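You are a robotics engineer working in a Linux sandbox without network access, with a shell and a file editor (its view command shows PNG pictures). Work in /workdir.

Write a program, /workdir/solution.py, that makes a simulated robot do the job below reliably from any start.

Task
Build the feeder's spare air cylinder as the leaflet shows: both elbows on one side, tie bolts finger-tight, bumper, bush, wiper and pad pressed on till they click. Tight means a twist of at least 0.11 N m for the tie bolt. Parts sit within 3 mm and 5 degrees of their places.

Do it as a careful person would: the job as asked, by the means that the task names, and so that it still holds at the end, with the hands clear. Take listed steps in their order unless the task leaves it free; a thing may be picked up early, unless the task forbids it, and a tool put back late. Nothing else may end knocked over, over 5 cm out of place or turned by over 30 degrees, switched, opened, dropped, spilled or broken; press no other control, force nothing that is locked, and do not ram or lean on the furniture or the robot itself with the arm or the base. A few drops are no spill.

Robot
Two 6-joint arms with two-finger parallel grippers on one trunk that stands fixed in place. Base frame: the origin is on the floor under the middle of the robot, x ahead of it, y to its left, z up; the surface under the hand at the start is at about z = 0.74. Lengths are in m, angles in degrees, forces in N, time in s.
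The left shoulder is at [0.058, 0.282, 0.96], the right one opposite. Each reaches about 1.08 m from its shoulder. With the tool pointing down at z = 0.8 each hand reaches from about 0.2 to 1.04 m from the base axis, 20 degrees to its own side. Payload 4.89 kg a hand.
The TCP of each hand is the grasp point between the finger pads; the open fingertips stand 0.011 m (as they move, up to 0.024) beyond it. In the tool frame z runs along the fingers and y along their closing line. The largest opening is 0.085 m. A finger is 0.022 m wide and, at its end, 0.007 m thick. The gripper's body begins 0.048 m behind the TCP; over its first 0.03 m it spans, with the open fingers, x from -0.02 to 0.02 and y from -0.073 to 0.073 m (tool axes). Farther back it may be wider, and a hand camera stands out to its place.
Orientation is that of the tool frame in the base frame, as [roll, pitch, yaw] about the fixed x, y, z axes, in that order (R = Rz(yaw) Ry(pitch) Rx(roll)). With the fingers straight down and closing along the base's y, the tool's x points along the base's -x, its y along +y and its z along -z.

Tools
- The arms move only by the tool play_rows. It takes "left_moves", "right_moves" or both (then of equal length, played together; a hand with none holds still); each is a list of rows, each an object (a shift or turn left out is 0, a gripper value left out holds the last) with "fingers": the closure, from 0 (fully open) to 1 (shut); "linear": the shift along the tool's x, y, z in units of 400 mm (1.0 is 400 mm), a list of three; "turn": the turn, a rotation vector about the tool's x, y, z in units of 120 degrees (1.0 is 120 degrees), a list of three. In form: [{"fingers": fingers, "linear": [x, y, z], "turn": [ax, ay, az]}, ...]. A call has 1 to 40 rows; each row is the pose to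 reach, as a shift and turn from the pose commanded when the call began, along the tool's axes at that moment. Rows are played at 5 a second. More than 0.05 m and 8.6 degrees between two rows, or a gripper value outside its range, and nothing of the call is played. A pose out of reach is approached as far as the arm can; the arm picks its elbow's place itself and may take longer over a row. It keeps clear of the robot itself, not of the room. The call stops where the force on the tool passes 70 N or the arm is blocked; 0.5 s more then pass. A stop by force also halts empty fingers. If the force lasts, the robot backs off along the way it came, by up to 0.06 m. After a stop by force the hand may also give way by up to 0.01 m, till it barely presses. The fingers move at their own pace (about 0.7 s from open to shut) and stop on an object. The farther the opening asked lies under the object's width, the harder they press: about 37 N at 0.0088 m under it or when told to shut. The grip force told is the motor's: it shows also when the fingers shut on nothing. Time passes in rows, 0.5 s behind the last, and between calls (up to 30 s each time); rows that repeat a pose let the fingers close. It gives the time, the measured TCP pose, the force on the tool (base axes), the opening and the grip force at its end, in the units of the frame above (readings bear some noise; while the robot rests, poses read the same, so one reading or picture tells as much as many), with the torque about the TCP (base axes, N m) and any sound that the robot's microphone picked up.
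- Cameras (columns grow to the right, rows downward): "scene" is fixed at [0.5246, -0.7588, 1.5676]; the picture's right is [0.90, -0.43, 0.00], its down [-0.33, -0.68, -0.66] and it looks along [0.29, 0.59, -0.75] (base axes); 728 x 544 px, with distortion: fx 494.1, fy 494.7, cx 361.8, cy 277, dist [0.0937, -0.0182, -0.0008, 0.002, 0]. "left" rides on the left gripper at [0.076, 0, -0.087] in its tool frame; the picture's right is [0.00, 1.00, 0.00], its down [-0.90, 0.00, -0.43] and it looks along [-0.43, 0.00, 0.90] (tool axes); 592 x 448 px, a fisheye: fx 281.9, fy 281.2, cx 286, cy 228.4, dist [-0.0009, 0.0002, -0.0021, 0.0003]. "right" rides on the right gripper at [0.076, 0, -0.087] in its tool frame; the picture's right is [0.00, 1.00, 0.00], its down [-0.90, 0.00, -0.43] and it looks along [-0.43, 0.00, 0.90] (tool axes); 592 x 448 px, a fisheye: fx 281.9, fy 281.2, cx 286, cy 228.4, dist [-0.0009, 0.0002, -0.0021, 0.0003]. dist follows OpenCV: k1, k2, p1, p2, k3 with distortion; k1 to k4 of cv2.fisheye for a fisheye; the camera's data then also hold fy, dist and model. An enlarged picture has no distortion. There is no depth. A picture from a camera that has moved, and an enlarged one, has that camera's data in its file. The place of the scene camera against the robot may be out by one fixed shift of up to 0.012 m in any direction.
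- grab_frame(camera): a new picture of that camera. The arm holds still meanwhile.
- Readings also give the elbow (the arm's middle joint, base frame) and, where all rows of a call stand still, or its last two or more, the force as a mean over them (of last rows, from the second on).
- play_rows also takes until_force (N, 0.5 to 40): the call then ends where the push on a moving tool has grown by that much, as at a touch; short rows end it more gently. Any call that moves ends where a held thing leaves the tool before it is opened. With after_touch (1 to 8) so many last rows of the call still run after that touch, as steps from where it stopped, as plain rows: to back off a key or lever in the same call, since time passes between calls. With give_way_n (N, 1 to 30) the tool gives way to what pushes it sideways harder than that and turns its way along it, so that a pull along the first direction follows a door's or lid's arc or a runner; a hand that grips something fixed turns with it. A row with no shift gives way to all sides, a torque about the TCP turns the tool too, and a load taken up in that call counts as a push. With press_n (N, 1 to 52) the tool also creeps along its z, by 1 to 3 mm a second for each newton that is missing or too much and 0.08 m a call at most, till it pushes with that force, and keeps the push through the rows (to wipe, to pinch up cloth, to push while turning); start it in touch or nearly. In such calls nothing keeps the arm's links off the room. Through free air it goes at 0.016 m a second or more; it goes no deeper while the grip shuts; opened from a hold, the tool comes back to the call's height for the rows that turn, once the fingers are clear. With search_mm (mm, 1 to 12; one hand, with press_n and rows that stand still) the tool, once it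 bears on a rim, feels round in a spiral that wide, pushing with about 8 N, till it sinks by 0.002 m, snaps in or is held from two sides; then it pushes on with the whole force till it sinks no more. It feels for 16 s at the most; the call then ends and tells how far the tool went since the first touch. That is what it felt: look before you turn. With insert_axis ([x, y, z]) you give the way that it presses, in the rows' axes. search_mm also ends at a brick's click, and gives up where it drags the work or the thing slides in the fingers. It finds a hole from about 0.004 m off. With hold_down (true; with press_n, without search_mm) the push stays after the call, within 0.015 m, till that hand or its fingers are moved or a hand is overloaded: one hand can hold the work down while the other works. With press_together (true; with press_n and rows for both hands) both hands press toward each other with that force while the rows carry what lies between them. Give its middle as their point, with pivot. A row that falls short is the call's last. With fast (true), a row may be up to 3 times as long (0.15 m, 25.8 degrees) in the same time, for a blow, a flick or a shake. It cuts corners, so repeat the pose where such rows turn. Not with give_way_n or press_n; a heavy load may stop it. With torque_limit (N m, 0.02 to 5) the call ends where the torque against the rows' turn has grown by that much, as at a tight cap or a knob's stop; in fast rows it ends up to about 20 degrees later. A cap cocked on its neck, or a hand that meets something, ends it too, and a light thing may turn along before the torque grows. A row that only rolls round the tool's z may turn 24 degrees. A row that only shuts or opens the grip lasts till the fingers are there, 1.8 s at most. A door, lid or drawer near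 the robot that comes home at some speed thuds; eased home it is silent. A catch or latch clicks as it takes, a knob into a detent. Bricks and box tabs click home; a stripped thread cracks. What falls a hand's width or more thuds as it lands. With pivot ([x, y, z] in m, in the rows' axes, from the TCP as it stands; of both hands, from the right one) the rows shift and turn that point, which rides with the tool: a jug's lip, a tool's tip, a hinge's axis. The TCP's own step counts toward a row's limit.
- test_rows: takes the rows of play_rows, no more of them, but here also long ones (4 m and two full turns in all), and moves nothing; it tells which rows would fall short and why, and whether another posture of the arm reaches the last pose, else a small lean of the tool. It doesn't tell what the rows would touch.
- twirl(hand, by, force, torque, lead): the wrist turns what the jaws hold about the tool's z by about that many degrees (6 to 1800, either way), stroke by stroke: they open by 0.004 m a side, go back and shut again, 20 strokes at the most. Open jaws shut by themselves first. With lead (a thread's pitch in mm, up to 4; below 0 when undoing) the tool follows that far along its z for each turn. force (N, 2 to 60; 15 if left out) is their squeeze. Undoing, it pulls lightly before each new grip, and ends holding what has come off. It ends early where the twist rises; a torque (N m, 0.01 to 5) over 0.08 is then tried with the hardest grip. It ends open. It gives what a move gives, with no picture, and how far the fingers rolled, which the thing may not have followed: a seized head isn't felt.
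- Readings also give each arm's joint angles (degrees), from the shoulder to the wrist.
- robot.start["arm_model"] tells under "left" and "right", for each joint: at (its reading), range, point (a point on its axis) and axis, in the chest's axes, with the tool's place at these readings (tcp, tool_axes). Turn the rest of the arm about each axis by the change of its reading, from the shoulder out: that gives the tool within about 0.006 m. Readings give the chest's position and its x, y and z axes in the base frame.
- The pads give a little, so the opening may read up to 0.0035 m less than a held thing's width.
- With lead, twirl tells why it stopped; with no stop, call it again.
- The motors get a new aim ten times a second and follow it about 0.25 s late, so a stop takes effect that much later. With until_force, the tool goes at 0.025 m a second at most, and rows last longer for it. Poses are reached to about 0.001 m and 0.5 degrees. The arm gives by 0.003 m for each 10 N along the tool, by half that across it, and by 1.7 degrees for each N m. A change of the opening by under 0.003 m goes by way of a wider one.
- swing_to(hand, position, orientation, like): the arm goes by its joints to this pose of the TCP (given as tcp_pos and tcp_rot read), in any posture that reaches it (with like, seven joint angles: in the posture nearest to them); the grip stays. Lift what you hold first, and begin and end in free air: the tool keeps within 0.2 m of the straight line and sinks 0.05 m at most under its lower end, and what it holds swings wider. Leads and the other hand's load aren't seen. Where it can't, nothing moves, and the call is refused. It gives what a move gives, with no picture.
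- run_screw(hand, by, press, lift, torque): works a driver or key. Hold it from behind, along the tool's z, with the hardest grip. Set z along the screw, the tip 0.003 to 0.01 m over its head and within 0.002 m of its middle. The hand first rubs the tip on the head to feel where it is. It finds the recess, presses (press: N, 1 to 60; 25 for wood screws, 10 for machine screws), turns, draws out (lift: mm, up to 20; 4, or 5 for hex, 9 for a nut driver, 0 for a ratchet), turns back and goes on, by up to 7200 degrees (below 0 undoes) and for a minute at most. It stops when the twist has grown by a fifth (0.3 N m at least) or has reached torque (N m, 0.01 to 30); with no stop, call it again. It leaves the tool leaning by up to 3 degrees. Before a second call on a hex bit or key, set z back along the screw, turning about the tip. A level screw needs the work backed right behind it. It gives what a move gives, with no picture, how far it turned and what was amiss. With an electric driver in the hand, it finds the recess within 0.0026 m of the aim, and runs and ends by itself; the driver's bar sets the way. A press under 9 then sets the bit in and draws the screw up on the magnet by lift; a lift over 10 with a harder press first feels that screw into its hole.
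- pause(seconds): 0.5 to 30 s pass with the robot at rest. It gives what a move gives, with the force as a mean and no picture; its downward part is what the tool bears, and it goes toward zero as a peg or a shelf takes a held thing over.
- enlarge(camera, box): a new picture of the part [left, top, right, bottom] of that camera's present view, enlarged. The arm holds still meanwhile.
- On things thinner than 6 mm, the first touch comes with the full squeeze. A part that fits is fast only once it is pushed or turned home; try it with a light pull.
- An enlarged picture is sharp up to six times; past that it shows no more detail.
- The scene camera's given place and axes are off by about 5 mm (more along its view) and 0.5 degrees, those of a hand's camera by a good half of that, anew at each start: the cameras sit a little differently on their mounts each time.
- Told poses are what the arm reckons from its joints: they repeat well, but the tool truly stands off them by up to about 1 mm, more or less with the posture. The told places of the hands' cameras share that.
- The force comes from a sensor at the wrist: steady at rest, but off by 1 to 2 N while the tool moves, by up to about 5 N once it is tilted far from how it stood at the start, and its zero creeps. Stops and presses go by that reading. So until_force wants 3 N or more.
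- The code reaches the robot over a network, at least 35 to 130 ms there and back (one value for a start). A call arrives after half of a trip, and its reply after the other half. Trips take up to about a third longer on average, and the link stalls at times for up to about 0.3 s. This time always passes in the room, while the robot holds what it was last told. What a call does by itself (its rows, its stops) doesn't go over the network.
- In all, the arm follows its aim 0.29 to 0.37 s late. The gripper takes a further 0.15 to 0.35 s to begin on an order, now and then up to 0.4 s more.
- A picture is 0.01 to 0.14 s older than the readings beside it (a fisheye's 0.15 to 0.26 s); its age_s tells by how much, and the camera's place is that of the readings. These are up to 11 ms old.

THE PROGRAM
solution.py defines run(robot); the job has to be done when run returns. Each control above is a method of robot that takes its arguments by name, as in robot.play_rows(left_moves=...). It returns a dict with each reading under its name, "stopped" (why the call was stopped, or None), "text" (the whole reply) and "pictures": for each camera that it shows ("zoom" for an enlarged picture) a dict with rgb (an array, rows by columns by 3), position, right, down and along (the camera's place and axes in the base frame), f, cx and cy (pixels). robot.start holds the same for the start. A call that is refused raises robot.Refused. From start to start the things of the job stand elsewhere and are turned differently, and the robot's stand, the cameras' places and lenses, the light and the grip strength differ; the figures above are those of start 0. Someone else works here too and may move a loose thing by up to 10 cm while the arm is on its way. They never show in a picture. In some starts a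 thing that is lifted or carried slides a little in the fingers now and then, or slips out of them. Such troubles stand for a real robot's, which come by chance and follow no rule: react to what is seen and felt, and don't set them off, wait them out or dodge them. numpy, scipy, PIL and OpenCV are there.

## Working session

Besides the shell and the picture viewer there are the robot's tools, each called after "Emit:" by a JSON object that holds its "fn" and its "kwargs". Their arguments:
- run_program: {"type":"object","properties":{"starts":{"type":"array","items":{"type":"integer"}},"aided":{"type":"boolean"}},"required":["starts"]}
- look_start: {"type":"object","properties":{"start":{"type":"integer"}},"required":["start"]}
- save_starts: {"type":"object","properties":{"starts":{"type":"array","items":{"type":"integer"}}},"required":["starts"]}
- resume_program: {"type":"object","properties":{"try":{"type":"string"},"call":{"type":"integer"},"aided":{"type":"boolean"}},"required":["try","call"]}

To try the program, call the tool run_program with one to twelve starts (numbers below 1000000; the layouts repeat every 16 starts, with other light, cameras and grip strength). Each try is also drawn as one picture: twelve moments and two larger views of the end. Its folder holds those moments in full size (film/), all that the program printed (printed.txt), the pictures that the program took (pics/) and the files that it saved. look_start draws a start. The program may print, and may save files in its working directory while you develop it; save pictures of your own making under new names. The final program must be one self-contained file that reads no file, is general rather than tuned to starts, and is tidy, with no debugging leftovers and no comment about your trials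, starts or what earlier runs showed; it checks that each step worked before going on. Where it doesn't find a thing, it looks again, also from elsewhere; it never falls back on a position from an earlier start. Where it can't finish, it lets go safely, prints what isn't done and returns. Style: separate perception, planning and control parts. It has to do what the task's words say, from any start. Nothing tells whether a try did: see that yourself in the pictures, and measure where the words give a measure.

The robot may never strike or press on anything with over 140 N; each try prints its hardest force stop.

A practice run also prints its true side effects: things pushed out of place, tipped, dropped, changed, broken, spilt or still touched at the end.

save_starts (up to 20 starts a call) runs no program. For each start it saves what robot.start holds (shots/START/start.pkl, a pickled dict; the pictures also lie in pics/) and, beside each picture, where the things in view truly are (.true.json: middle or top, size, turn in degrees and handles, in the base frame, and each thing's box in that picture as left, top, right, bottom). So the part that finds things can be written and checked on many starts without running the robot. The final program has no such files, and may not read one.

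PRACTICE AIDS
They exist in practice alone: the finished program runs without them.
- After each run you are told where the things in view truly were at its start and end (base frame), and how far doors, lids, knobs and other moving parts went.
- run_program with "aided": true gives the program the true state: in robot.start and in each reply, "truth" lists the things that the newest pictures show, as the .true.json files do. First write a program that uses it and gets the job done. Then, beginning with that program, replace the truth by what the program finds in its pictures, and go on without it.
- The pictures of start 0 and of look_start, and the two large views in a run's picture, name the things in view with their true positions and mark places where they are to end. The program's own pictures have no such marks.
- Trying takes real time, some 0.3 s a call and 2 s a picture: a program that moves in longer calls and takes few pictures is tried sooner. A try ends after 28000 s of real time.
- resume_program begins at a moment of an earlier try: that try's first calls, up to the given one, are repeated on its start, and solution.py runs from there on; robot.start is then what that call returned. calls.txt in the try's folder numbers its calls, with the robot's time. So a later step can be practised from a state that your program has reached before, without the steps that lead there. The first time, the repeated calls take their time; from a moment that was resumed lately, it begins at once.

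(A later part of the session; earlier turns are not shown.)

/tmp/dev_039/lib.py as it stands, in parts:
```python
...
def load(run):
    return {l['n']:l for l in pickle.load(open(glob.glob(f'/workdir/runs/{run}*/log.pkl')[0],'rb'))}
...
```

```bash
cd /workdir && cat dev/tr.sh dev/nt.sh && cat dev/spy.py dev/rec.py dev/mkres.py && ls runs | tail -15
```

```text
#!/bin/bash
# tr.sh run from to
awk -v a=$2 -v b=$3 '/^[0-9]/{n=$1} n>=a && n<=b' /workdir/runs/$1*/trace.txt | grep -v '^[0-9]* pause\|^[0-9]* enlarge' | sed -e 's/play_rows //; s/{} //; s/the force on the tool changed by as much as was asked/FORCE/; s/; the commanded pose now lies on the row.s line, as far along as the tool got//; s/; the commanded pose is now the measured one/ (sync)/; s/ (left hand)//; s/ (right hand)//; s/until_force/uf/' | cut -c1-${4:-400}
#!/bin/bash
# nt.sh run from to  : notes only
grep '^## ' /workdir/runs/$1*/trace.txt | awk -v a=$2 -v b=$3 '{n=substr($2,2,length($2)-2)+0} n>=a && n<=b' | sed -e 's/^## //; s/  */ /g; s/\[ /[/g; s/ \]/]/g; s/\([0-9]\.[0-9]\)[0-9]\([] ]\)\(.*\] [01]\.[0-9]\)/\1\2\3/g' | cut -c1-${4:-200}


# ---- dev logging
def _spy():
    global run
    real_run = run
    R = []
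    def note(*a): R[0].note(*a)
    def wrap(cls, name, after):
        f = getattr(cls, name)
        def g(s, *a, **k):
            pre = after(s, None, None, *a) if after.__name__.startswith('pre_') else None
            r = f(s, *a, **k)
            after(s, pre if pre is not None else True, r, *a)
            return r
        setattr(cls, name, g)
    def tr(name):
        return [(t['centre'], t['foot_top_z'][0], t['tilt']) for t in R[0].last.get('truth') or [] if t['name'] in name and 'bolt' not in name]
    def snap(s, kind, arm, part=None):
        b = s.bench
        R[0].pics[-1].setdefault('ctx', dict(kind=kind, part=part and part.name, mounts={h: m.copy() for h, m in s.mounts.items()}, places={t.name: (f.p, f.R) for t, f in b.places.items()}, fitted=[p.name for p in b.fitted], hold=arm and arm.part and (arm.hold.p, arm.hold.R)))
    def standing(s, pre, r, arm, part): snap(s, 'standing', arm, part); note(' seen', part.name, arm.hand[0], tool_angles(arm.tool.R).round(), rel(r.frame, s.bench.places[part]), round(r.support, 2), *tr(part.name))
    def in_hand(s, pre, r, arm): snap(s, 'in_hand', arm, arm.part); note(' hand', tool_angles(arm.tool.R).round(), rel(r[0].frame, arm.held), round(r[0].support, 2), round(r[0].detail, 2))
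    def at_seat(s, pre, r, arm, part): snap(s, 'at_seat', arm, part); note(' placed', rel(r.frame, s.bench.seat(part)), round(r.support, 2), 'clicks', arm.ears.balance, *tr(part.name))
    def hole(s, pre, r, arm, view): note(' hole', r * 1000)
    def calib(s, pre, r, hand, views): note('calib', hand, len(views), s.mounts[hand] * 1000, r.frame.p * 1000, round(r.frame.heading, 2), round(r.support, 2))
    def missing(s, pre, r, view):
        snap(s, 'missing', None)
        if r: note(' GONE', [(t.name, [view.colour_share(s.bench.places[t].to_world(t.face.points()), c, s.bench.bodies(t)) for c in (t.face.colour, 'teal')]) for t in r])
    def peck(s, pre, r, seat, offset, a, b): note('  peck', offset[:2] * 1000, rel(s.held, seat), s.reading('force'), s.ears.balance)
    def pre_tighten(s, pre, r, bolt, seat, grasp):
        if pre is None: return R[0].n
        note(' tighten', bolt.name, grasp.hand[0], r, 'calls', R[0].n - pre)
    def pre_survey(s, pre, r):
        if pre is None: return dict(s.bench.places)
        b = s.bench
        note('survey', 'missing', [t.name for t in (FIXTURE, *RACKS, *LEAFLET_ORDER) if t not in b.places], 'changed', [(t.name, f.p.round(3).tolist()) for t, f in b.places.items() if pre and (t not in pre or np.linalg.norm(pre[t].p - f.p) > 0.006)])
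        pickle.dump(dict(edges=b.edges, clutter=b.clutter, places={t.name: (f.p, f.R) for t, f in b.places.items()}), open('map.pkl' if s.surveys == 1 else f'map{s.surveys}.pkl', 'wb'))
    for cls, name, f in ((Eyes, 'standing', standing), (Eyes, 'in_hand', in_hand), (Eyes, 'at_seat', at_seat), (Eyes, 'bolt_hole', hole), (Eyes, 'calibrate', calib), (Eyes, 'missing', missing), (Hand, 'peck', peck), (Hand, 'tighten', pre_tighten), (Job, 'survey', pre_survey)): wrap(cls, name, f)
    def run(robot):
        import builtins
        globals()['print'] = lambda *a: (builtins.print(f'[{R[0].n}]', *a), note('PRINT', *a))
        R.append(Rec(robot)); t0 = time.time()
        try: real_run(R[0])
        except Exception: print(traceback.format_exc())
        R[0].grab_frame(camera='scene'); R[0].save(); print('calls', R[0].n, 'real', round(time.time() - t0), 'cpu', round(time.process_time()))
_spy()


import pickle, base64, traceback, time
np.set_printoptions(precision=2, suppress=True, linewidth=200)
class Rec:
    """dev wrapper: logs calls and pictures"""
    def __init__(s, robot):
        s._r = robot; s.start = robot.start; s.Refused = robot.Refused; s.last = dict(robot.start); s.n = 0; s.pics = []; s.f = open('trace.txt', 'w'); s.truth = {}
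    def __getattr__(s, name):
        def f(**k):
            s.n += 1
            r = getattr(s._r, name)(**k)
            s.last.update(r)
            h = k.get('hand') or ('left' if 'left_moves' in k else 'right' if 'right_moves' in k else None)
            opt = {a: b for a, b in k.items() if not a.endswith('_moves') and a != 'insert_axis'}
            extra = [x for x in r['text'].split('\n') if not x.startswith(('left_', 'right_', 'chest', 't:', 'left joints', 'right joints'))]
            line = f"{s.n} {name} {opt}"
            if h:
                rows = k.get(h + '_moves', [])
                line += f" {h[0]} n={len(rows)} t={r['t']} {r[h+'_tcp_pos']} {r[h+'_tcp_rot']} F{r[h+'_force']} T{r[h+'_torque']} o={r[h+'_opening']} g={r[h+'_finger_force']}"
            s.f.write(line + ' ' + ' | '.join(extra) + '\n'); s.f.flush()
            for c, p in (r.get('pictures') or {}).items():
                q = dict(p); q['jpg'] = cv2.imencode('.png', np.ascontiguousarray(q.pop('rgb')))[1]
                s.pics.append(dict(q, n=s.n, cam=k.get('camera'), truth=r.get('truth'), readings={a: b for a, b in s.last.items() if a.startswith(('left_', 'right_'))}))
            return r
        return f
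    def note(s, *a):
        t = ' '.join(str(x) for x in a); s.f.write(f'## [{s.n}] ' + t + '\n'); s.f.flush()
    def save(s):
        pickle.dump(s.pics, open('log.pkl', 'wb'))
def rel(a, b):
    d = b.inverse() @ a
    return f"d={d.p*1000} r={Rotation.from_matrix(d.R).as_rotvec(degrees=True)}"
# mkres.py RUN CTXCALL [extra.py...]: solution that resumes with the map of that picture
import sys,os,base64
args=sys.argv[1:]
exec(open('/workdir/dev/t9.py').read())
L=load(args[0]); n=min(k for k in L if k>=int(args[1]) and 'ctx' in L[k]); c=L[n]['ctx']
M=pickle.load(open(glob.glob(f'/workdir/runs/{args[0]}*/map.pkl')[0],'rb'))
teals={h:[viewof(x,c['mounts'])[0].bench_colour(.74).tolist() for x in [x for x in L.values() if x.get('model')=='fisheye' and x['cam']==h][:6]] for h in HANDS}
pics={h:{k:v for k,v in [x for x in L.values() if x.get('model')=='fisheye' and x['cam']==h][0].items() if k in ('f','fy','cx','cy','model','dist')} for h in HANDS}
S=dict(mounts={h:m.tolist() for h,m in c['mounts'].items()},places={k:(p.tolist(),R.tolist()) for k,(p,R) in c['places'].items()},fitted=c['fitted'],edges=M['edges'].tolist(),clutter=M['clutter'].round(3).tolist(),teals=teals,pics=json.loads(json.dumps(pics,default=lambda a:np.array(a).tolist())))
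open('/workdir/dev/res_state.py','w').write(f'''

STATE={S!r}
TH={{t.name:t for t in (FIXTURE,*RACKS,*LEAFLET_ORDER)}}
def _prepare(s):
    b=s.bench; b.edges=np.array(STATE['edges']); b.clutter=np.array(STATE['clutter']); b.places={{TH[k]:Frame(np.array(p),np.array(R)) for k,(p,R) in STATE['places'].items()}}
    b.fitted={{TH[k] for k in STATE['fitted']}}; s.eyes.mounts={{h:np.array(m) for h,m in STATE['mounts'].items()}}; s.eyes.teals={{h:[np.array(t,np.float32) for t in v] for h,v in STATE['teals'].items()}}; s.surveys=1
    s.eyes.robot.start['pictures']={{h:dict(p,rgb=np.zeros((448,592,3))) for h,p in STATE['pics'].items()}}
    extra(s)
def extra(s): pass
Job.prepare=_prepare
_fit,_tighten=Job.fit,Job.tighten
Job.fit=lambda s,p: None if p in s.bench.fitted else _fit(s,p)
Job.tighten=lambda s,p: None if 'tie bolt 4' in STATE['fitted'] else _tighten(s,p)
''')
print('ctx',n,c['kind'],c['part'],len(c['fitted']))
os.system('/workdir/dev/mk.sh rec.py res_state.py '+' '.join(args[2:])+' spy.py')
036_start34
037_start34
038_start34
039_start44
039_start45
039_start46
039_start48
039_start49
039_start50
039_start54
039_start55
039_start57
039_start58
039_start63
039_start75
```

```bash
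cd /workdir && for x in "44 908 921" "58 984 997" "48 1034 1047" "45 118 127" "46 247 256" "58 299 308"; do set -- $x; echo "== $1"; dev/tr.sh 039_start$1 $2 $3 230 | sed -e 's/ T\[[^]]*\]//'; done
```

```text
== 44
909 grab_frame {'camera': 'right'} taken
910 r n=1 t=1757.2 [0.6546, -0.4464, 1.0905] [-179.9, 0.0, 179.9] F[0.9, 1.1, 0.1] o=0.0447 g=0.1 
911 r n=12 t=1760.4 [0.6745, -0.4473, 0.8207] [-179.8, -0.1, 165.1] F[0.7, 0.9, 0.3] o=0.0447 g=0.0 
## [913]  seen flanged bush r [-15.  -0.  -0.] d=[ 0.83  1.4  -0.06] r=[0.   0.   0.01] 0.88 ([0.675, -0.444, 0.754], 0.74, 0)
914 r n=2 t=1763.0 [0.675, -0.4449, 0.8005] [-179.8, -0.1, 165.1] F[0.7, 0.9, 0.7] o=0.0447 g=0.1 
915 {'uf': 4.5} r n=4 t=1764.5 [0.675, -0.445, 0.786] [-179.8, -0.1, 165.1] F[0.7, 0.9, 0.3] o=0.0447 g=0.1 
916 r n=1 t=1765.9 [0.675, -0.445, 0.7861] [-179.8, -0.1, 165.1] F[0.7, 0.9, 0.2] o=0.0293 g=36.4 
917 {'uf': 12} r n=8 t=1768.2 [0.6752, -0.4451, 0.8208] [-179.8, -0.1, 165.1] F[0.7, 0.8, -0.8] o=0.0293 g=37.2 
918 r n=20 t=1771.0 [0.6878, -0.3928, 1.072] [-179.9, 0.0, 167.1] F[0.4, 1.5, 0.3] o=0.0 g=27.8 heard: thud | stopped in row 11: the held thing left the tool (sync)
## [918] PRINT Trying again: the flanged bush left the fingers.
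919 r n=1 t=1772.6 [0.6871, -0.3947, 1.0723] [-179.9, 0.1, 167.0] F[0.5, 1.1, -0.2] o=0.038 g=0.1 
920 r n=12 t=1775.8 [0.359, -0.4806, 1.1] [-179.8, 0.1, 179.8] F[1.3, 1.3, 0.0] o=0.038 g=0.0 
921 l n=8 t=1778.2 [0.5413, 0.3459, 1.0896] [-179.9, -0.2, -179.9] F[-0.4, 1.1, 0.1] o=0.0208 g=0.1 
== 58
985 grab_frame {'camera': 'right'} taken
986 r n=1 t=1927.5 [0.8793, -0.2059, 1.0898] [179.9, 5.1, 179.9] F[-0.7, 0.0, -0.5] o=0.0448 g=0.0 
987 r n=12 t=1930.7 [0.9844, -0.2063, 0.8223] [179.8, 15.1, -164.9] F[0.0, -0.3, -0.5] o=0.0448 g=0.0 
## [989]  seen flanged bush r [15. 15.  0.] d=[ 0.77  1.06 -0.11] r=[-0.    0.    0.01] 0.86 ([0.987, -0.206, 0.754], 0.74, 0)
990 r n=2 t=1933.3 [0.9846, -0.2054, 0.8026] [179.8, 15.1, -164.9] F[0.0, -0.4, -0.7] o=0.0448 g=0.0 
991 {'uf': 4.5} r n=4 t=1934.9 [0.9851, -0.2054, 0.7875] [179.8, 15.1, -164.9] F[0.1, -0.9, -0.5] o=0.0448 g=0.0 
992 r n=1 t=1936.9 [0.9851, -0.2053, 0.7878] [179.8, 15.1, -164.9] F[0.1, -0.7, -0.2] o=0.0292 g=30.8 
993 {'uf': 12} r n=8 t=1939.3 [0.9851, -0.2053, 0.8216] [179.8, 15.1, -164.9] F[0.0, -0.6, -1.9] o=0.0292 g=30.7 
994 r n=17 t=1942.8 [0.8182, -0.0983, 1.0672] [180.0, 14.7, -175.0] F[3.1, -2.0, -4.8] o=0.0 g=24.2 heard: thud | stopped in row 14: the held thing left the tool (sync)
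## [994] PRINT Trying again: the flanged bush left the fingers.
995 r n=1 t=1944.4 [0.8172, -0.0973, 1.0727] [180.0, 15.1, -174.7] F[0.3, -0.6, -1.2] o=0.038 g=0.0 
996 r n=18 t=1948.8 [0.3604, -0.4815, 1.1019] [-179.9, 0.6, -179.6] F[-0.7, 0.6, -0.6] o=0.038 g=0.0 
997 l n=10 t=1951.6 [0.632, 0.3289, 1.0896] [-180.0, -0.2, 179.8] F[0.7, -0.2, 0.7] o=0.0209 g=0.2 
== 48
1035 grab_frame {'camera': 'right'} taken
1036 r n=1 t=2087.9 [0.5513, -0.1783, 1.0898] [180.0, 0.0, -179.8] F[0.0, 0.4, 0.4] o=0.0542 g=0.2 
1037 r n=12 t=2091.1 [0.5712, -0.1779, 0.8131] [-180.0, -0.1, -165.0] F[-0.1, 0.5, 0.5] o=0.0542 g=0.1 
## [1039]  seen red pusher pad r [15. -0. -0.] d=[0.93 0.59 0.24] r=[ 0.    0.   -0.01] 1.0 ([0.573, -0.178, 0.751], 0.74, 0)
1040 r n=1 t=2093.6 [0.5723, -0.1779, 0.793] [-180.0, -0.1, -165.0] F[-0.4, 1.0, 0.1] o=0.0542 g=0.1 
1041 {'uf': 4.5} r n=6 t=2095.6 [0.5732, -0.1775, 0.7719] [-180.0, -0.1, -165.0] F[-0.2, 1.0, 0.7] o=0.0542 g=0.0 
1042 r n=1 t=2097.9 [0.573, -0.1776, 0.7717] [-180.0, -0.1, -165.0] F[0.1, 0.9, 0.7] o=0.0399 g=32.2 
1043 {'uf': 12} r n=8 t=2100.3 [0.5728, -0.1775, 0.8069] [-180.0, -0.1, -165.0] F[0.0, 0.9, -0.8] o=0.0399 g=31.6 
1044 r n=16 t=2104.3 [0.7737, -0.0401, 1.0345] [180.0, -0.4, -165.0] F[-0.7, 0.9, -0.3] o=0.0 g=26.8 heard: thud | stopped in row 16: the held thing left the tool (sync)
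## [1044] PRINT Trying again: the red pusher pad left the fingers.
1045 r n=1 t=2106.0 [0.7739, -0.0403, 1.0344] [180.0, -0.4, -165.0] F[-0.1, 0.5, 0.0] o=0.0483 g=0.0 
1046 r n=1 t=2107.7 [0.7739, -0.0403, 1.0344] [180.0, -0.4, -165.0] F[0.1, 0.9, 0.3] o=0.0542 g=0.0 
1047 r n=4 t=2109.4 [0.7744, -0.0408, 1.0398] [179.9, -0.2, -165.0] F[0.1, 1.3, -0.2] o=0.0542 g=0.1 
== 45
118 l n=9 t=251.5 [0.7809, 0.4453, 0.9815] [-179.8, 25.0, -179.9] F[-0.5, -0.7, -0.3] o=0.0301 g=0.0 
## [120]  seen piston rod l [ 0. 25. -0.] d=[1.13 0.38 0.14] r=[0.   0.   0.05] 0.91 ([0.784, 0.447, 0.833], 0.74, 0)
121 l n=1 t=253.8 [0.7813, 0.4462, 0.962] [-179.8, 25.0, -179.9] F[-0.3, -1.0, -0.3] o=0.0301 g=0.1 
122 {'uf': 4.5} l n=10 t=256.4 [0.7822, 0.4463, 0.9248] [-179.8, 25.0, -179.9] F[0.2, -0.6, -0.7] o=0.0301 g=0.1 
123 l n=1 t=257.7 [0.7822, 0.4464, 0.9248] [-179.8, 25.0, -179.9] F[0.0, -0.6, -0.8] o=0.0157 g=32.8 
124 {'uf': 12} l n=8 t=259.9 [0.7826, 0.4462, 0.9596] [-179.8, 25.0, -179.9] F[-0.2, -0.6, -4.5] o=0.0157 g=32.9 
125 l n=23 t=262.7 [0.7557, 0.3811, 1.182] [179.9, 25.2, 177.4] F[0.1, -1.8, -0.8] o=0.0 g=26.7 heard: thud | stopped in row 10: the held thing left the tool (sync)
## [125] PRINT Trying again: the piston rod left the fingers.
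126 l n=1 t=264.1 [0.7561, 0.3825, 1.1822] [179.8, 25.3, 177.4] F[-0.4, -1.1, -0.9] o=0.024 g=0.0 
127 l n=11 t=267.0 [0.5423, 0.3469, 1.0895] [-179.9, 0.2, -179.9] F[0.3, 0.0, -0.3] o=0.024 g=0.1 
== 46
247 l n=20 t=496.9 [0.891, 0.0148, 0.8995] [-179.9, 44.9, 105.2] F[2.6, 0.5, -0.1] o=0.0715 g=0.0 
## [249]  seen barrel l [-75.  45.  -0.] d=[ 0.33  1.96 -0.01] r=[ 0.   -0.    2.84] 0.99 ([0.893, 0.01, 0.795], 0.74, 0)
250 l n=2 t=499.4 [0.8906, 0.0163, 0.8801] [-179.8, 44.9, 107.7] F[2.4, 0.3, 0.7] o=0.0715 g=0.1 
251 {'uf': 4.5} l n=11 t=502.3 [0.8903, 0.0162, 0.8379] [-179.8, 44.9, 107.7] F[2.7, 0.3, 0.6] o=0.0715 g=0.1 
252 l n=1 t=504.3 [0.8903, 0.0163, 0.8381] [-179.8, 44.9, 107.8] F[2.9, 0.1, 2.9] o=0.0565 g=20.4 
253 {'uf': 12} l n=8 t=506.7 [0.8908, 0.0164, 0.8725] [-179.8, 44.9, 107.8] F[1.7, 0.5, -1.7] o=0.0565 g=20.6 
254 l n=18 t=509.1 [0.8862, 0.0204, 1.1189] [-179.4, 44.7, 111.1] F[3.0, 0.7, -1.8] o=0.0 g=16.3 heard: thud | stopped in row 10: the held thing left the tool (sync)
## [254] PRINT Trying again: the barrel left the fingers.
255 l n=1 t=510.9 [0.8856, 0.0194, 1.1216] [-179.8, 44.8, 110.6] F[2.7, 0.4, 0.1] o=0.0653 g=0.0 
256 l n=15 t=514.7 [0.8179, 0.0368, 1.092] [179.9, 5.2, 179.9] F[-0.6, 0.7, -0.1] o=0.0653 g=0.2 
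== 58
299 r n=1 t=606.6 [0.8003, -0.1093, 1.0905] [-179.9, 4.9, 179.8] F[0.1, -0.4, -0.8] o=0.0288 g=0.0 
300 r n=11 t=609.6 [0.8215, -0.1134, 0.9681] [178.2, 0.0, -150.3] F[-0.7, -0.2, -0.1] o=0.0288 g=0.1 
## [302]  seen tie bolt 2 r [30. -0.  2.] d=[ 1.14  2.29 -0.  ] r=[ 0.28 -0.21 -0.  ] 0.93
303 r n=1 t=612.1 [0.8225, -0.1122, 0.9487] [178.5, 0.4, -149.8] F[-0.4, -0.1, 0.0] o=0.0288 g=0.1 
304 {'uf': 4.5} r n=7 t=614.3 [0.8229, -0.1116, 0.9232] [178.5, 0.5, -149.8] F[-0.4, -0.2, 0.1] o=0.0288 g=0.0 
305 r n=1 t=615.9 [0.8229, -0.1116, 0.9233] [178.5, 0.5, -149.8] F[-0.2, -0.2, 0.3] o=0.0148 g=30.9 
306 {'uf': 6} r n=13 t=619.1 [0.823, -0.1135, 0.9748] [178.5, 0.4, -149.9] F[-0.4, -0.1, 0.0] o=0.0 g=24.9 stopped in row 13: the held thing left the tool (sync)
## [306] PRINT Trying again: the tie bolt 2 left the fingers.
307 r n=1 t=620.6 [0.8231, -0.1135, 0.975] [178.5, 0.5, -149.9] F[-0.2, -0.2, -0.3] o=0.0229 g=0.1 
308 r n=10 t=623.4 [0.801, -0.1072, 1.0899] [179.8, 5.2, 179.9] F[0.1, -0.4, -0.4] o=0.0229 g=0.1 
```

```bash
cd /workdir && export OMP_NUM_THREADS=1; grep -c "left the fingers" runs/03[0-9]_*/printed.txt | tr '\n' ' '; echo; cat dev/lib.py dev/t9.py dev/dbg.py dev/show.py; python3 - <<'E'
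exec(open('/workdir/dev/t9.py').read())
for r,n,name in (('039_start44',918,'bush'),('039_start58',994,'bush'),('039_start48',1044,'pad'),('039_start45',125,'rod'),('039_start46',254,'barrel')):
    L=load(r)
    for k in sorted(L):
        if k>n:
            t=[t for t in L[k]['truth'] or [] if name in t['name']]
            if t: print(r,k,t); break
E
```

```text
runs/030_start29/printed.txt:0 runs/031_start27/printed.txt:0 runs/032_start29/printed.txt:0 runs/033_start29/printed.txt:0 runs/034_start32/printed.txt:0 runs/034_start33/printed.txt:0 runs/034_start34/printed.txt:0 runs/034_start35/printed.txt:0 runs/034_start36/printed.txt:0 runs/034_start37/printed.txt:0 runs/034_start38/printed.txt:0 runs/034_start39/printed.txt:0 runs/034_start40/printed.txt:0 runs/034_start41/printed.txt:0 runs/034_start42/printed.txt:0 runs/034_start47/printed.txt:0 runs/035_start34/printed.txt:0 runs/036_start34/printed.txt:0 runs/037_start34/printed.txt:1 runs/038_start34/printed.txt:0 runs/039_start44/printed.txt:1 runs/039_start45/printed.txt:1 runs/039_start46/printed.txt:1 runs/039_start48/printed.txt:1 runs/039_start49/printed.txt:0 runs/039_start50/printed.txt:0 runs/039_start54/printed.txt:0 runs/039_start55/printed.txt:0 runs/039_start57/printed.txt:0 runs/039_start58/printed.txt:2 runs/039_start63/printed.txt:0 runs/039_start75/printed.txt:0 
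import pickle,sys,glob,json,time
for f in 'a_model b_shape d_fit d1_top d2_eyes e_plan f_ctrl g_job rec dbg'.split(): exec(open(f'/workdir/dev/{f}.py').read())
def load(run):
    return {l['n']:l for l in pickle.load(open(glob.glob(f'/workdir/runs/{run}*/log.pkl')[0],'rb'))}
def toolof(l,h): return Frame(np.array(l['readings'][h+'_tcp_pos']),Rotation.from_euler('xyz',l['readings'][h+'_tcp_rot'],degrees=True).as_matrix())
def viewof(l,mounts):
    p=dict(l,rgb=cv2.imdecode(l['jpg'],1)); h=l['cam']; tool=toolof(l,h)
    fr=Frame(tool.to_world(CAMERA_PLACE),told_frame(p).R).nudged(mounts[h])
    return View(p,h,fr,(Gripper(l['readings'][h+'_opening'],0.7*MM),tool)),tool
Z6={h:np.zeros(6) for h in HANDS}
def truths(L):
    T={}
    for l in L.values():
        for t in l.get('truth') or []: T[(t['name'],round(t['centre'][1],2) if t['name']=='tie bolt' else 0)]=t
    out={}; k=0
    for (n,_),t in T.items():
        c=np.array(t['centre']); c[2]=t['foot_top_z'][0]
        if n=='tie bolt': k+=1; n=f'tie bolt {k}'
        out[n]=(upright(c,t['yaw']+90)@upright([0.0145,0,0]) if n=='front cap' else upright(c,t['yaw']),t)
    return out
exec(open('/workdir/dev/lib.py').read())
TH={t.name:t for t in (FIXTURE,*RACKS,*LEAFLET_ORDER)}
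def ctx(L,n):
    l=L[n]; c=l['ctx']; v,tool=viewof(l,c['mounts'])
    b=Bench(.74); b.places={TH[k]:Frame(*f) for k,f in c['places'].items()}; b.fitted=[TH[k] for k in c['fitted']]
    key=(id(L),l['cam'])
    if key not in ctx.t: ctx.t[key]=np.median([viewof(x,c['mounts'])[0].bench_colour(.74) for x in [x for x in L.values() if x.get('model')=='fisheye' and x['cam']==l['cam']][:6]],axis=0)
    v.balance(ctx.t[key]); return v,b,TH.get(c['part']),tool
ctx.t={}
def true_of(l,name):
    t=[t for t in l['truth'] if t['name'] in name]
    if not t: return None
    t=t[0]; c=np.array(t['centre']); c[2]=t['foot_top_z'][0]
    return upright(c,t['yaw']+90)@upright([0.0145,0,0]) if name=='front cap' else upright(c,t['yaw'])
import pickle
np.set_printoptions(precision=3, suppress=True, linewidth=200)
def overlay(view, bodies, others=(), gamma=0.75):
    im=(255*(view.rgb[...,::-1]/255.)**gamma).astype(np.uint8).copy()
    for shape,frame in bodies:
        o=Outline(view,shape,frame,[b for b in list(bodies)+list(others) if b[1] is not frame])
        if len(o):
            for q in o.pixels(frame): cv2.circle(im,tuple(np.round(q*16).astype(int)),12,(255,0,255),-1,cv2.LINE_AA,4)
    return im
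def sheet(ims, name, cols=3, w=None):
    if w: ims=[cv2.resize(i,(w,w),interpolation=cv2.INTER_AREA) for i in ims]
    ims=list(ims)
    while len(ims)%cols: ims.append(ims[0]*0)
    cv2.imwrite(name,np.vstack([np.hstack(ims[i:i+cols]) for i in range(0,len(ims),cols)]))
def hough(views, frames, rmax, z0, z1, shape=None, res=0.1):
    """edge evidence for circles (r,z) about the frame's axis"""
    rs=np.arange(2,rmax,res); zs=np.arange(z0,z1,res); a=np.linspace(0,2*np.pi,48,endpoint=False)
    tot=np.zeros((len(zs),len(rs)))
    for v,f in zip(views,frames):
        gx,gy=(cv2.Sobel(v.tones,cv2.CV_32F,*d,scale=1/8) for d in ((1,0),(0,1)))
        pw=(gx*gx+gy*gy).sum(-1)
        g=np.dstack([(gx*gx-gy*gy).sum(-1),(2*gx*gy).sum(-1),pw])
        for i,z in enumerate(zs):
            P=np.stack([rs[:,None]*np.cos(a),rs[:,None]*np.sin(a),z+0*rs[:,None]*a],-1)*MM
            T=np.c_[-np.sin(a),np.cos(a),0*a]
            q=v.project(f.to_world(P)); t=unit(v.project(f.to_world(P+1e-4*T))-q)
            s=v.sample(g,q)
            c=(s[...,0]*(t[...,1]**2-t[...,0]**2)-s[...,1]*2*t[...,0]*t[...,1])/(s[...,2]+1e-6)
            m=np.sqrt(s[...,2])
            tot[i]+=(np.maximum(c,0)**16*m/(m+8)*v.within(q)).mean(1)
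    tot/=len(views)
    pk=(tot==ndimage.maximum_filter(tot,7))
    out=sorted([(round(float(tot[i,j]),2),round(float(rs[j]),2),round(float(zs[i]),2)) for i,j in zip(*np.nonzero(pk))],reverse=True)
    return out
import sys,pickle,cv2,numpy as np
run=sys.argv[1]; w=int(sys.argv[2]); ns=[int(a) for a in sys.argv[3:]]
L=pickle.load(open(f'/workdir/runs/{run}/log.pkl','rb'))
ims=[]
for l in L:
    if l['n'] in ns or (len(ns)==2 and ns[1]<0 and ns[0]<=l['n']<=-ns[1]):
        i=cv2.imdecode(l['jpg'],1)[...,::-1]; i=(255*(i/255.)**0.8).astype(np.uint8)
        if l['cam']!='scene': i=i[::-1,::-1]
        i=cv2.resize(i,(w,w),interpolation=cv2.INTER_AREA); cv2.putText(i,str(l['n']),(3,16),0,0.55,(0,255,255),1); ims.append(i)
cols=min(len(ims),max(1,1800//w))
while len(ims)%cols: ims.append(ims[0]*0)
cv2.imwrite('/workdir/pics/m.png',np.vstack([np.hstack(ims[i:i+cols]) for i in range(0,len(ims),cols)]))
039_start44 924 [{'name': 'flanged bush', 'centre': [0.746, -0.486, 0.754], 'size': [0.029, 0.029, 0.029], 'yaw': -119.0, 'tilt': 79, 'foot_top_z': [0.733, 0.774]}]
039_start58 1000 [{'name': 'flanged bush', 'centre': [0.91, -0.289, 0.753], 'size': [0.029, 0.029, 0.029], 'yaw': 56.0, 'tilt': 79, 'foot_top_z': [0.736, 0.77]}]
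039_start48 1049 [{'name': 'red pusher pad', 'centre': [0.694, -0.097, 0.751], 'size': [0.04, 0.04, 0.022], 'yaw': -134.0, 'tilt': 0, 'foot_top_z': [0.74, 0.762]}]
039_start45 130 [{'name': 'piston rod', 'centre': [0.784, 0.446, 0.833], 'size': [0.049, 0.049, 0.187], 'yaw': 84.0, 'tilt': 0, 'foot_top_z': [0.74, 0.927]}]
039_start46 258 [{'name': 'barrel', 'centre': [0.912, 0.017, 0.795], 'size': [0.056, 0.056, 0.11], 'yaw': -18.0, 'tilt': 0, 'foot_top_z': [0.74, 0.85]}]
```

```bash
cd /workdir && cat runs/039_start48/printed.txt | head -30; dev/tr.sh 039_start48 1047 1125 200 | sed -e 's/ t=[0-9.]*//; s/ T\[[^]]*\]//' | grep -v '^10[56][0-9] [lr] n'
```

```text
[947] Trying again: the flanged bush is not where it was.
[1044] Trying again: the red pusher pad left the fingers.
[1049] Trying again: the red pusher pad is not where it was.
[1100] Trying again: the red pusher pad has not clicked.
[1123] Trying again: the red pusher pad has not clicked.
[1146] Trying again: the red pusher pad has not clicked.
[1169] Trying again: the red pusher pad has not clicked.
[1192] Trying again: the red pusher pad has not clicked.
[1192] Stopped: the red pusher pad could not be fitted.
[1193] Not done: the red pusher pad is not fitted.
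[1194] calls 1194 real 1934 cpu 120
1047 r n=4 [0.7744, -0.0408, 1.0398] [179.9, -0.2, -165.0] F[0.1, 1.3, -0.2] o=0.0542 g=0.1 
## [1049]  seen red pusher pad r [15. -0. -0.] d=[-6.2  -3.01 -0.36] r=[0. 0. 0.] 0.0 ([0.694, -0.097, 0.751], 0.74, 0)
## [1049] PRINT Trying again: the red pusher pad is not where it was.
1054 grab_frame {'camera': 'left'} taken
1057 grab_frame {'camera': 'left'} taken
1060 grab_frame {'camera': 'left'} taken
1065 grab_frame {'camera': 'right'} taken
1068 grab_frame {'camera': 'right'} taken
1071 grab_frame {'camera': 'right'} taken
## [1071] survey missing [] changed [('red pusher pad', [0.693, -0.097, 0.74])]
1072 r n=1 [0.6316, 0.01, 1.09] [179.8, 0.1, -179.7] F[-0.2, 0.4, 0.6] o=0.0542 g=0.0 
1073 r n=14 [0.6917, -0.0971, 0.8149] [180.0, 15.1, -149.9] F[-0.4, 0.4, -1.0] o=0.0542 g=0.1 
## [1075]  seen red pusher pad r [30. 15.  0.] d=[ 1.24 -0.38  0.24] r=[ 0. -0.  0.] 1.0 ([0.694, -0.097, 0.751], 0.74, 0)
1076 r n=1 [0.6931, -0.098, 0.7953] [180.0, 15.1, -149.9] F[-0.6, 0.1, -0.5] o=0.0542 g=0.1 
1077 {'uf': 4.5} r n=6 [0.6936, -0.0973, 0.7743] [180.0, 15.1, -149.9] F[-0.2, 0.3, -0.5] o=0.0542 g=0.1 
1078 r n=1 [0.6935, -0.0974, 0.7745] [180.0, 15.1, -149.9] F[-0.3, 0.2, 2.1] o=0.0399 g=32.7 
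1079 {'uf': 12} r n=8 [0.6931, -0.0972, 0.8084] [180.0, 15.1, -149.9] F[-1.5, 0.7, -0.7] o=0.0399 g=33.3 
1080 r n=12 [0.7749, -0.0403, 1.0296] [-179.9, 15.0, -165.0] F[-0.3, 0.0, -0.6] o=0.0399 g=32.6 
## [1082]  hand [15. 15. -0.] d=[-0.81 -0.39  0.7 ] r=[0.2  0.16 0.  ] 0.78 0.84
1083 r n=1 [0.7754, -0.0395, 1.029] [-179.9, 14.9, -165.0] F[-0.2, 0.5, -1.0] o=0.0399 g=32.1 
1084 {'uf': 7} r n=5 [0.7749, -0.0393, 1.0087] [-179.9, 14.9, -165.0] F[-1.0, -0.2, 0.6] o=0.0399 g=32.8 stopped in row 5: FORCE
1085 {'press_n': 10} r n=6 [0.7741, -0.0397, 1.0015] [-179.8, 15.0, -165.0] F[-4.6, 0.8, 2.1] o=0.0399 g=32.8 heard: snap
1086 {'uf': 7} r n=1 [0.7743, -0.0395, 1.0016] [-179.8, 14.8, -165.0] F[-4.4, -1.1, -3.6] o=0.0399 g=32.8 heard: pop
## [1086]   peck [0. 0.] d=[-0.94  0.09  0.98] r=[-0.12  0.32 -0.09] [-4.4, -1.1, -3.6] 0
1087 r n=1 [0.7742, -0.0395, 1.0015] [-179.8, 14.8, -165.0] F[-0.3, 0.3, -0.6] o=0.0399 g=32.2 
1088 {'uf': 11} r n=10 [0.7742, -0.0396, 1.0015] [-179.8, 15.0, -165.0] F[-5.8, -1.7, 5.7] o=0.0399 g=33.0 
1089 r n=1 [0.7741, -0.0397, 1.0015] [-179.8, 15.1, -165.0] F[-0.1, -0.1, -0.4] o=0.0483 g=0.0 
1090 r n=2 [0.7754, -0.0393, 1.0317] [-179.8, 15.0, -165.0] F[-0.3, 0.0, -1.4] o=0.0483 g=0.1 
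1091 r n=1 [0.7754, -0.0392, 1.0318] [-179.8, 15.0, -165.0] F[0.1, -0.2, -1.2] o=0.0262 g=0.0 
1092 r n=4 [0.7749, -0.0401, 1.0298] [-179.8, 15.1, -165.0] F[-0.5, 0.6, 0.0] o=0.0262 g=0.0 
1093 {'uf': 4.5} r n=14 [0.7749, -0.0399, 1.0149] [-179.9, 15.0, -165.0] F[-0.7, 0.6, 0.1] o=0.0262 g=0.0 stopped in row 11: FORCE
1094 {'press_n': 12} r n=10 [0.7746, -0.0395, 1.0147] [-179.9, 15.3, -165.0] F[-0.8, 0.1, 11.4] o=0.0269 g=1.2 
1095 {'press_n': 18} r n=10 [0.7746, -0.0393, 1.0146] [-179.9, 15.5, -165.0] F[-1.2, -0.6, 17.8] o=0.0269 g=1.9 
1096 {'press_n': 26} r n=10 [0.7745, -0.0393, 1.0146] [-179.8, 15.9, -165.0] F[-2.1, -1.2, 26.2] o=0.0269 g=5.7 
1097 r n=5 [0.7745, -0.0394, 1.0146] [-179.7, 15.3, -164.9] F[-0.7, -0.1, 10.5] o=0.0262 g=0.5 
1098 r n=3 [0.7746, -0.0395, 1.0209] [-179.6, 15.0, -164.8] F[-0.2, 0.5, -0.6] o=0.0255 g=0.0 stopped in row 3: the held thing left the tool (sync)
## [1100]  placed d=[-0.09 -0.19 -0.29] r=[ 0.15 -0.58 -0.  ] 0.94 clicks 0 ([0.775, -0.04, 0.978], 0.967, 0)
## [1100] PRINT Trying again: the red pusher pad has not clicked.
1101 r n=1 [0.7743, -0.0394, 1.021] [-179.6, 15.1, -164.8] F[-0.3, 0.2, -0.4] o=0.0542 g=0.1 
1102 r n=7 [0.7743, -0.0402, 1.0389] [-180.0, 0.3, -164.9] F[0.0, 0.8, 0.0] o=0.0542 g=0.1 
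## [1104]  seen red pusher pad r [15.  0. -0.] d=[-0.51 -0.28  0.05] r=[ 0.  0. -0.] 1.0 ([0.775, -0.04, 0.978], 0.967, 0)
1105 r n=1 [0.7744, -0.0398, 1.0201] [180.0, 0.3, -165.3] F[0.5, 0.5, 0.3] o=0.0542 g=0.1 
1106 {'uf': 4.5} r n=6 [0.7742, -0.0398, 0.9984] [180.0, 0.2, -165.4] F[-0.8, 0.8, 0.3] o=0.0542 g=0.1 
1107 r n=1 [0.7742, -0.0398, 0.9986] [180.0, 0.2, -165.0] F[-0.3, 0.7, 0.1] o=0.0399 g=32.9 
1108 r n=1 [0.7742, -0.0398, 0.9986] [180.0, 0.2, -165.0] F[-0.2, 0.8, 0.0] o=0.0399 g=32.9 
1109 {'uf': 7} r n=1 [0.7748, -0.0398, 1.0005] [179.9, 0.1, -165.0] F[-1.6, 1.3, -4.5] o=0.0399 g=32.8 
## [1109]   peck [0. 0.] d=[-0.1   0.22  1.95] r=[ 0.07  0.12 -0.  ] [-1.6, 1.3, -4.5] 0
1110 r n=1 [0.7746, -0.0398, 0.9996] [180.0, 0.2, -165.0] F[-1.0, 0.9, -3.6] o=0.0399 g=33.1 
1111 {'uf': 11} r n=11 [0.7747, -0.0396, 0.9987] [180.0, 0.3, -165.0] F[-0.5, 0.6, 6.4] o=0.0399 g=32.6 
1112 r n=1 [0.7748, -0.0396, 0.9987] [180.0, 0.2, -165.0] F[0.0, 0.6, 0.3] o=0.0483 g=0.1 
1113 r n=2 [0.7748, -0.0396, 1.0294] [180.0, 0.3, -165.0] F[0.0, 0.9, -0.5] o=0.0483 g=0.1 
1114 r n=1 [0.7747, -0.0396, 1.0296] [180.0, 0.3, -165.0] F[0.0, 1.2, -0.4] o=0.0262 g=0.1 
1115 r n=4 [0.7748, -0.0395, 1.0264] [180.0, 0.2, -165.0] F[-0.7, 0.8, 0.4] o=0.0262 g=0.0 
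1116 {'uf': 4.5} r n=14 [0.7748, -0.0395, 1.0129] [180.0, 0.2, -165.0] F[0.5, 1.1, 1.6] o=0.0262 g=0.1 stopped in row 11: FORCE
1117 {'press_n': 12} r n=10 [0.7747, -0.0397, 1.0128] [-180.0, 0.5, -165.0] F[-0.7, 0.8, 11.0] o=0.0269 g=0.3 
1118 {'press_n': 18} r n=10 [0.7749, -0.0395, 1.0127] [180.0, 0.7, -165.0] F[-0.6, 0.8, 17.8] o=0.0269 g=0.9 
1119 {'press_n': 26} r n=10 [0.7751, -0.0406, 1.0123] [-179.7, 0.6, -165.0] F[-1.3, -1.9, 25.3] o=0.0276 g=3.4 
1120 r n=5 [0.775, -0.0404, 1.0126] [-179.8, 0.4, -165.0] F[-0.9, -1.1, 11.1] o=0.0262 g=0.3 
1121 r n=3 [0.775, -0.0403, 1.0167] [-180.0, 0.1, -165.0] F[-0.2, -0.1, 0.2] o=0.0255 g=0.0 stopped in row 3: the held thing left the tool (sync)
## [1123]  placed d=[-0.14 -0.02 -0.2 ] r=[-0.09  0.5  -0.  ] 0.95 clicks 0 ([0.775, -0.04, 0.978], 0.967, 0)
## [1123] PRINT Trying again: the red pusher pad has not clicked.
1124 r n=1 [0.7747, -0.0402, 1.0169] [-180.0, 0.1, -165.0] F[0.1, 0.4, -0.1] o=0.0542 g=0.0 
1125 r n=5 [0.774, -0.0399, 1.0403] [-180.0, 0.1, -165.0] F[-0.1, 0.8, 0.1] o=0.0542 g=0.1 
```

```bash
cd /workdir && for s in 44 45 46 49 50 54 55 57 63 75; do echo "== $s"; grep -B2 -h "snap\|pop" runs/039_start$s/trace.txt | grep -v '^##\|^--' | sed -e 's/play_rows //; s/ t=[0-9.]*//; s/ T\[[^]]*\]//; s/\[[-0-9., ]*\] \[[-0-9., ]*\] F/F/; s/the force on the tool.*//' | cut -c1-120; done 2>&1 | head -90
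```

```text
== 44
175 {} l n=1 F[-2.4, 2.2, -2.0] o=0.0395 g=36.6 
176 {'until_force': 11} l n=14 F[-2.2, 1.5, -1.5] o=0.0395 g=36.5 heard: snap | stopped in row 14 (left hand): 
== 45
206 {} l n=1 F[-0.1, -1.0, -1.2] o=0.04 g=20.1 
207 {'until_force': 11} l n=15 F[0.2, -2.2, -0.7] o=0.04 g=19.7 heard: snap | stopped in row 15 (left hand): 
972 {} r n=1 F[-0.2, 0.3, -1.3] o=0.0296 g=20.3 
973 {'until_force': 11} r n=14 F[0.0, 0.7, -0.1] o=0.0296 g=20.4 heard: snap | stopped in row 14 (right hand): 
993 {} l n=1 F[-0.2, -0.8, 0.2] o=0.028 g=32.4 
994 {'until_force': 11} l n=14 F[-1.2, -0.4, 1.0] o=0.028 g=32.8 heard: snap | stopped in row 14 (left hand): 
995 {} l n=1 F[-0.9, -0.3, 0.6] o=0.0371 g=0.1 heard: pop
1006 {} l n=1 F[-1.2, 0.0, 0.2] o=0.02 g=0.1 
1007 {} l n=6 F[-1.2, 0.4, 0.0] o=0.02 g=0.1 
1008 {'until_force': 4.5} l n=14 F[-1.3, -0.3, 0.4] o=0.02 g=0.0 heard: snap | stopped in row 9 (left hand): 
1027 {} r n=1 F[0.7, 0.7, -0.9] o=0.0397 g=20.0 
1028 {'until_force': 11} r n=14 F[0.1, 0.1, 0.6] o=0.0397 g=20.2 heard: snap | stopped in row 14 (right hand): 
== 46
192 {'until_force': 7} l n=34 F[-0.2, 0.2, -0.7] o=0.0387 g=20.9 
193 {'until_force': 11} l n=15 F[1.7, 0.2, 0.1] o=0.0387 g=20.0 heard: snap | stopped in row 14 (left hand): 
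1071 {'until_force': 7} l n=1 F[1.0, 0.7, -2.1] o=0.0293 g=20.8 
1072 {'until_force': 11} l n=14 F[-3.4, 2.3, 1.1] o=0.0293 g=21.0 heard: snap | stopped in row 13 (left hand): 
1089 {} l n=1 F[-0.4, 0.2, -0.1] o=0.028 g=21.5 
1090 {'until_force': 7} l n=11 F[0.1, 1.1, 0.3] o=0.028 g=21.6 stopped in row 7 (left hand): 
1091 {'press_n': 10} l n=6 F[-0.1, 0.7, -0.1] o=0.028 g=21.0 heard: pop
1092 {'until_force': 7} l n=5 F[0.2, 0.3, -0.5] o=0.028 g=20.3 
1093 {'until_force': 11} l n=15 F[0.3, 1.4, 0.5] o=0.028 g=20.5 heard: snap | stopped in row 15 (left hand): 
1098 {} l n=2 F[-0.2, 0.5, -0.1] o=0.0375 g=0.1 
1099 {'until_force': 4.5} l n=4 F[-0.1, 1.0, -0.2] o=0.0375 g=0.1 
1100 {} l n=1 F[-0.1, 3.0, 0.5] o=0.0293 g=21.4 heard: snap
1120 {'until_force': 7} r n=5 F[-0.4, -0.6, -0.6] o=0.0395 g=19.9 
1121 {'until_force': 11} r n=14 F[-0.9, -0.6, 0.5] o=0.0395 g=20.9 heard: snap | stopped in row 14 (right hand): 
== 49
173 {} l n=1 F[1.0, 0.0, 0.1] o=0.0396 g=25.0 
174 {'until_force': 11} l n=15 F[2.2, -0.1, 1.5] o=0.0396 g=25.4 heard: snap | stopped in row 14 (left hand): 
907 {} r n=1 F[0.6, -0.2, -0.6] o=0.0283 g=40.8 
908 {'until_force': 11} r n=13 F[1.1, 1.1, 10.0] o=0.0283 g=41.1 heard: snap
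928 {} l n=1 F[0.8, 0.3, -0.2] o=0.0288 g=25.4 
929 {'until_force': 11} l n=14 F[0.6, 0.4, 0.6] o=0.0288 g=25.5 heard: snap | stopped in row 14 (left hand): 
958 {} r n=1 F[0.3, -1.2, 0.2] o=0.04 g=25.5 
959 {'until_force': 11} r n=15 F[1.0, -0.5, 0.7] o=0.04 g=24.9 heard: snap | stopped in row 15 (right hand): 
== 50
173 {} l n=1 F[0.0, 0.1, -0.5] o=0.04 g=20.5 
174 {'until_force': 11} l n=13 F[-0.4, -0.5, 0.2] o=0.04 g=21.0 heard: snap | stopped in row 13 (left hand): 
950 {} r n=1 F[-0.4, 0.3, -0.6] o=0.0293 g=21.4 
951 {'until_force': 11} r n=13 F[0.5, 0.8, -0.8] o=0.0293 g=21.2 heard: snap | stopped in row 13 (right hand): 
971 {} l n=1 F[0.4, -0.1, 0.5] o=0.0288 g=21.5 
972 {'until_force': 11} l n=14 F[0.4, -0.4, 1.0] o=0.0288 g=21.0 heard: snap | stopped in row 14 (left hand): 
992 {} r n=1 F[-0.6, 0.7, -0.5] o=0.0396 g=21.1 
993 {'until_force': 11} r n=14 F[-0.4, 0.5, 0.6] o=0.0396 g=21.3 heard: snap | stopped in row 13 (right hand): 
== 54
175 {} l n=1 F[-2.2, -2.0, 3.6] o=0.0395 g=21.5 
176 {'until_force': 11} l n=15 F[-3.0, -2.8, 3.8] o=0.0393 g=21.5 heard: snap | stopped in row 15 (left hand): 
915 {} r n=1 F[-0.1, -0.1, -0.5] o=0.0295 g=34.4 
916 {'until_force': 7} r n=16 F[-1.4, -0.1, -0.7] o=0.0295 g=34.8 stopped in row 16 (right hand): 
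917 {'press_n': 10} r n=6 F[-3.3, -0.6, 13.1] o=0.0295 g=34.9 heard: snap
938 {} l n=1 F[-0.3, 0.1, 0.7] o=0.0288 g=21.5 
939 {'until_force': 11} l n=15 F[-0.3, 0.7, 1.0] o=0.0285 g=22.0 heard: snap | stopped in row 15 (left hand): 
959 {} r n=1 F[-0.1, 0.1, -0.2] o=0.0395 g=21.2 
960 {'until_force': 11} r n=14 F[-0.5, 0.3, 1.0] o=0.0395 g=21.3 heard: snap | stopped in row 14 (right hand): 
== 55
175 {} l n=1 F[3.3, -0.8, 1.5] o=0.0399 g=21.6 
176 {'until_force': 11} l n=15 F[3.8, -1.3, 3.2] o=0.0399 g=21.7 heard: snap | stopped in row 15 (left hand): 
919 {} r n=1 F[-0.2, -0.6, -1.3] o=0.0288 g=34.7 
920 {'until_force': 11} r n=14 F[-0.4, -0.8, 0.5] o=0.0288 g=34.8 heard: snap | stopped in row 14 (right hand): 
940 {} l n=1 F[0.0, 0.4, 2.0] o=0.0288 g=34.8 
941 {'until_force': 11} l n=15 F[0.8, 0.9, 3.0] o=0.0288 g=34.8 heard: snap | stopped in row 15 (left hand): 
970 {} r n=1 F[-0.3, -0.9, -0.1] o=0.0396 g=21.4 
971 {'until_force': 11} r n=14 F[-0.3, -0.5, 0.5] o=0.0396 g=21.4 heard: snap | stopped in row 14 (right hand): 
== 57
177 {} l n=1 F[0.0, -0.7, 0.0] o=0.026 g=0.0 
178 {} l n=12 F[0.1, -0.5, 0.4] o=0.026 g=0.1 
179 {'until_force': 4.5} l n=14 F[0.6, 0.0, 1.5] o=0.026 g=0.1 heard: snap | stopped in row 10 (left hand): 
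931 {} r n=1 F[0.6, 0.5, -0.3] o=0.0285 g=23.3 
932 {'until_force': 11} r n=15 F[0.6, 0.2, 1.2] o=0.0285 g=23.2 heard: snap | stopped in row 15 (right hand): 
952 {} l n=1 F[-0.2, 0.0, 0.2] o=0.0288 g=22.4 
953 {'until_force': 11} l n=14 F[-0.4, 0.8, 1.3] o=0.0288 g=22.8 heard: snap | stopped in row 14 (left hand): 
973 {} r n=1 F[0.0, 0.0, 0.3] o=0.0397 g=22.7 
974 {'until_force': 11} r n=14 F[-0.1, -0.3, 1.3] o=0.0397 g=22.5 heard: snap | stopped in row 14 (right hand): 
== 63
205 {} l n=1 F[-0.7, -1.3, 1.6] o=0.0392 g=30.3 
206 {'until_force': 11} l n=15 F[-0.8, -1.6, 2.3] o=0.0392 g=30.6 heard: snap | stopped in row 15 (left hand): 
979 {} r n=1 F[-1.6, 0.3, 0.3] o=0.0296 g=33.5 
980 {'until_force': 11} r n=15 F[-4.9, 0.4, 0.7] o=0.0296 g=32.8 heard: snap | stopped in row 14 (right hand): 
1000 {} l n=1 F[-0.6, -0.5, 0.1] o=0.0288 g=33.1 
1001 {'until_force': 11} l n=14 F[1.2, 0.0, 1.3] o=0.0288 g=32.6 heard: snap | stopped in row 14 (left hand): 
1023 {} r n=1 F[-3.3, 1.3, -0.5] o=0.04 g=33.0 
1024 {'until_force': 11} r n=12 F[-3.7, 0.7, 0.9] o=0.04 g=33.1 heard: snap | stopped in row 12 (right hand): 
== 75
175 {} l n=1 F[0.6, 0.5, -0.7] o=0.0393 g=19.2 
176 {'until_force': 11} l n=14 F[1.4, 0.8, 0.5] o=0.0393 g=19.6 heard: snap | stopped in row 14 (left hand): 
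```

```bash
cd /workdir && python3 - <<'E'
import re,glob
for f in sorted(glob.glob('runs/03[5-9]_*/trace.txt')):
    L=[l for l in open(f) if l[0].isdigit() and ' o=' in l]
    out=[]
    for a,b,c in zip(L,L[1:],L[2:]):
        if "'until_force': 11" in c and '{} ' in b and ' n=1 ' in b:
            g=lambda l:[float(x) for x in re.search(r't=([\d.]+).* o=([\d.]+) g=([\d.]+)',l).groups()]
            (t0,o0,g0),(t1,o1,g1)=g(a),g(b)
            if g0>25: out.append(f"{o0*1000:.1f}-{220/g0:.1f}={o0*1000-220/g0:.1f}:{g1/g0:.2f} dt{t1-t0:.1f}")
    print(f[5:16],' | '.join(out))
E
```

```text
037_start34 
038_start34 29.2-5.6=23.6:0.52 dt1.6 | 39.6-5.7=33.9:0.45 dt1.6
039_start44 39.5-6.1=33.4:1.01 dt1.0
039_start45 40.0-6.7=33.3:0.61 dt1.4 | 29.6-6.8=22.8:0.62 dt1.5 | 28.0-6.8=21.2:1.00 dt0.9 | 29.6-6.6=23.0:0.63 dt1.4 | 39.7-6.8=32.9:0.62 dt1.4
039_start46 
039_start48 39.2-6.8=32.4:1.02 dt1.0 | 29.0-6.7=22.3:1.00 dt1.1 | 28.0-6.7=21.3:0.99 dt1.0 | 29.0-6.8=22.2:1.00 dt1.0 | 39.9-6.7=33.2:0.98 dt1.5 | 39.9-6.7=33.2:1.01 dt1.5 | 39.9-6.7=33.2:1.01 dt1.5 | 39.9-6.8=33.1:1.02 dt1.6 | 39.9-6.8=33.1:1.00 dt1.5
039_start49 39.6-5.5=34.1:0.62 dt1.6 | 28.3-5.4=22.9:1.00 dt0.9 | 28.8-5.4=23.4:0.62 dt1.5 | 40.0-5.4=34.6:0.63 dt1.6
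039_start50 40.0-5.5=34.5:0.52 dt1.5 | 29.3-5.6=23.7:0.54 dt1.5 | 28.8-5.5=23.3:0.54 dt1.5 | 39.6-5.5=34.1:0.53 dt1.5
039_start54 39.3-6.3=33.0:0.62 dt1.5 | 28.5-6.2=22.3:0.61 dt1.5 | 39.5-6.3=33.2:0.61 dt1.6
039_start55 39.9-6.4=33.5:0.62 dt1.6 | 28.8-6.3=22.5:0.99 dt0.9 | 28.8-6.3=22.5:1.00 dt0.9 | 39.6-6.3=33.3:0.61 dt1.6
039_start57 38.7-6.0=32.7:0.63 dt1.5 | 28.5-6.0=22.5:0.63 dt1.5 | 28.8-6.0=22.8:0.61 dt1.4 | 39.7-5.9=33.8:0.61 dt1.5
039_start58 39.2-7.7=31.5:0.99 dt1.0
039_start63 39.2-7.1=32.1:0.98 dt0.9 | 29.6-6.7=22.9:1.02 dt1.4 | 28.8-6.7=22.1:1.00 dt0.9 | 40.0-6.6=33.4:0.99 dt1.0
039_start75 39.3-5.9=33.4:0.52 dt1.6 | 28.3-5.9=22.4:0.61 dt1.6 | 28.8-6.0=22.8:0.53 dt1.6 | 28.8-6.0=22.8:0.62 dt2.0 | 39.7-6.0=33.7:0.51 dt1.6
```

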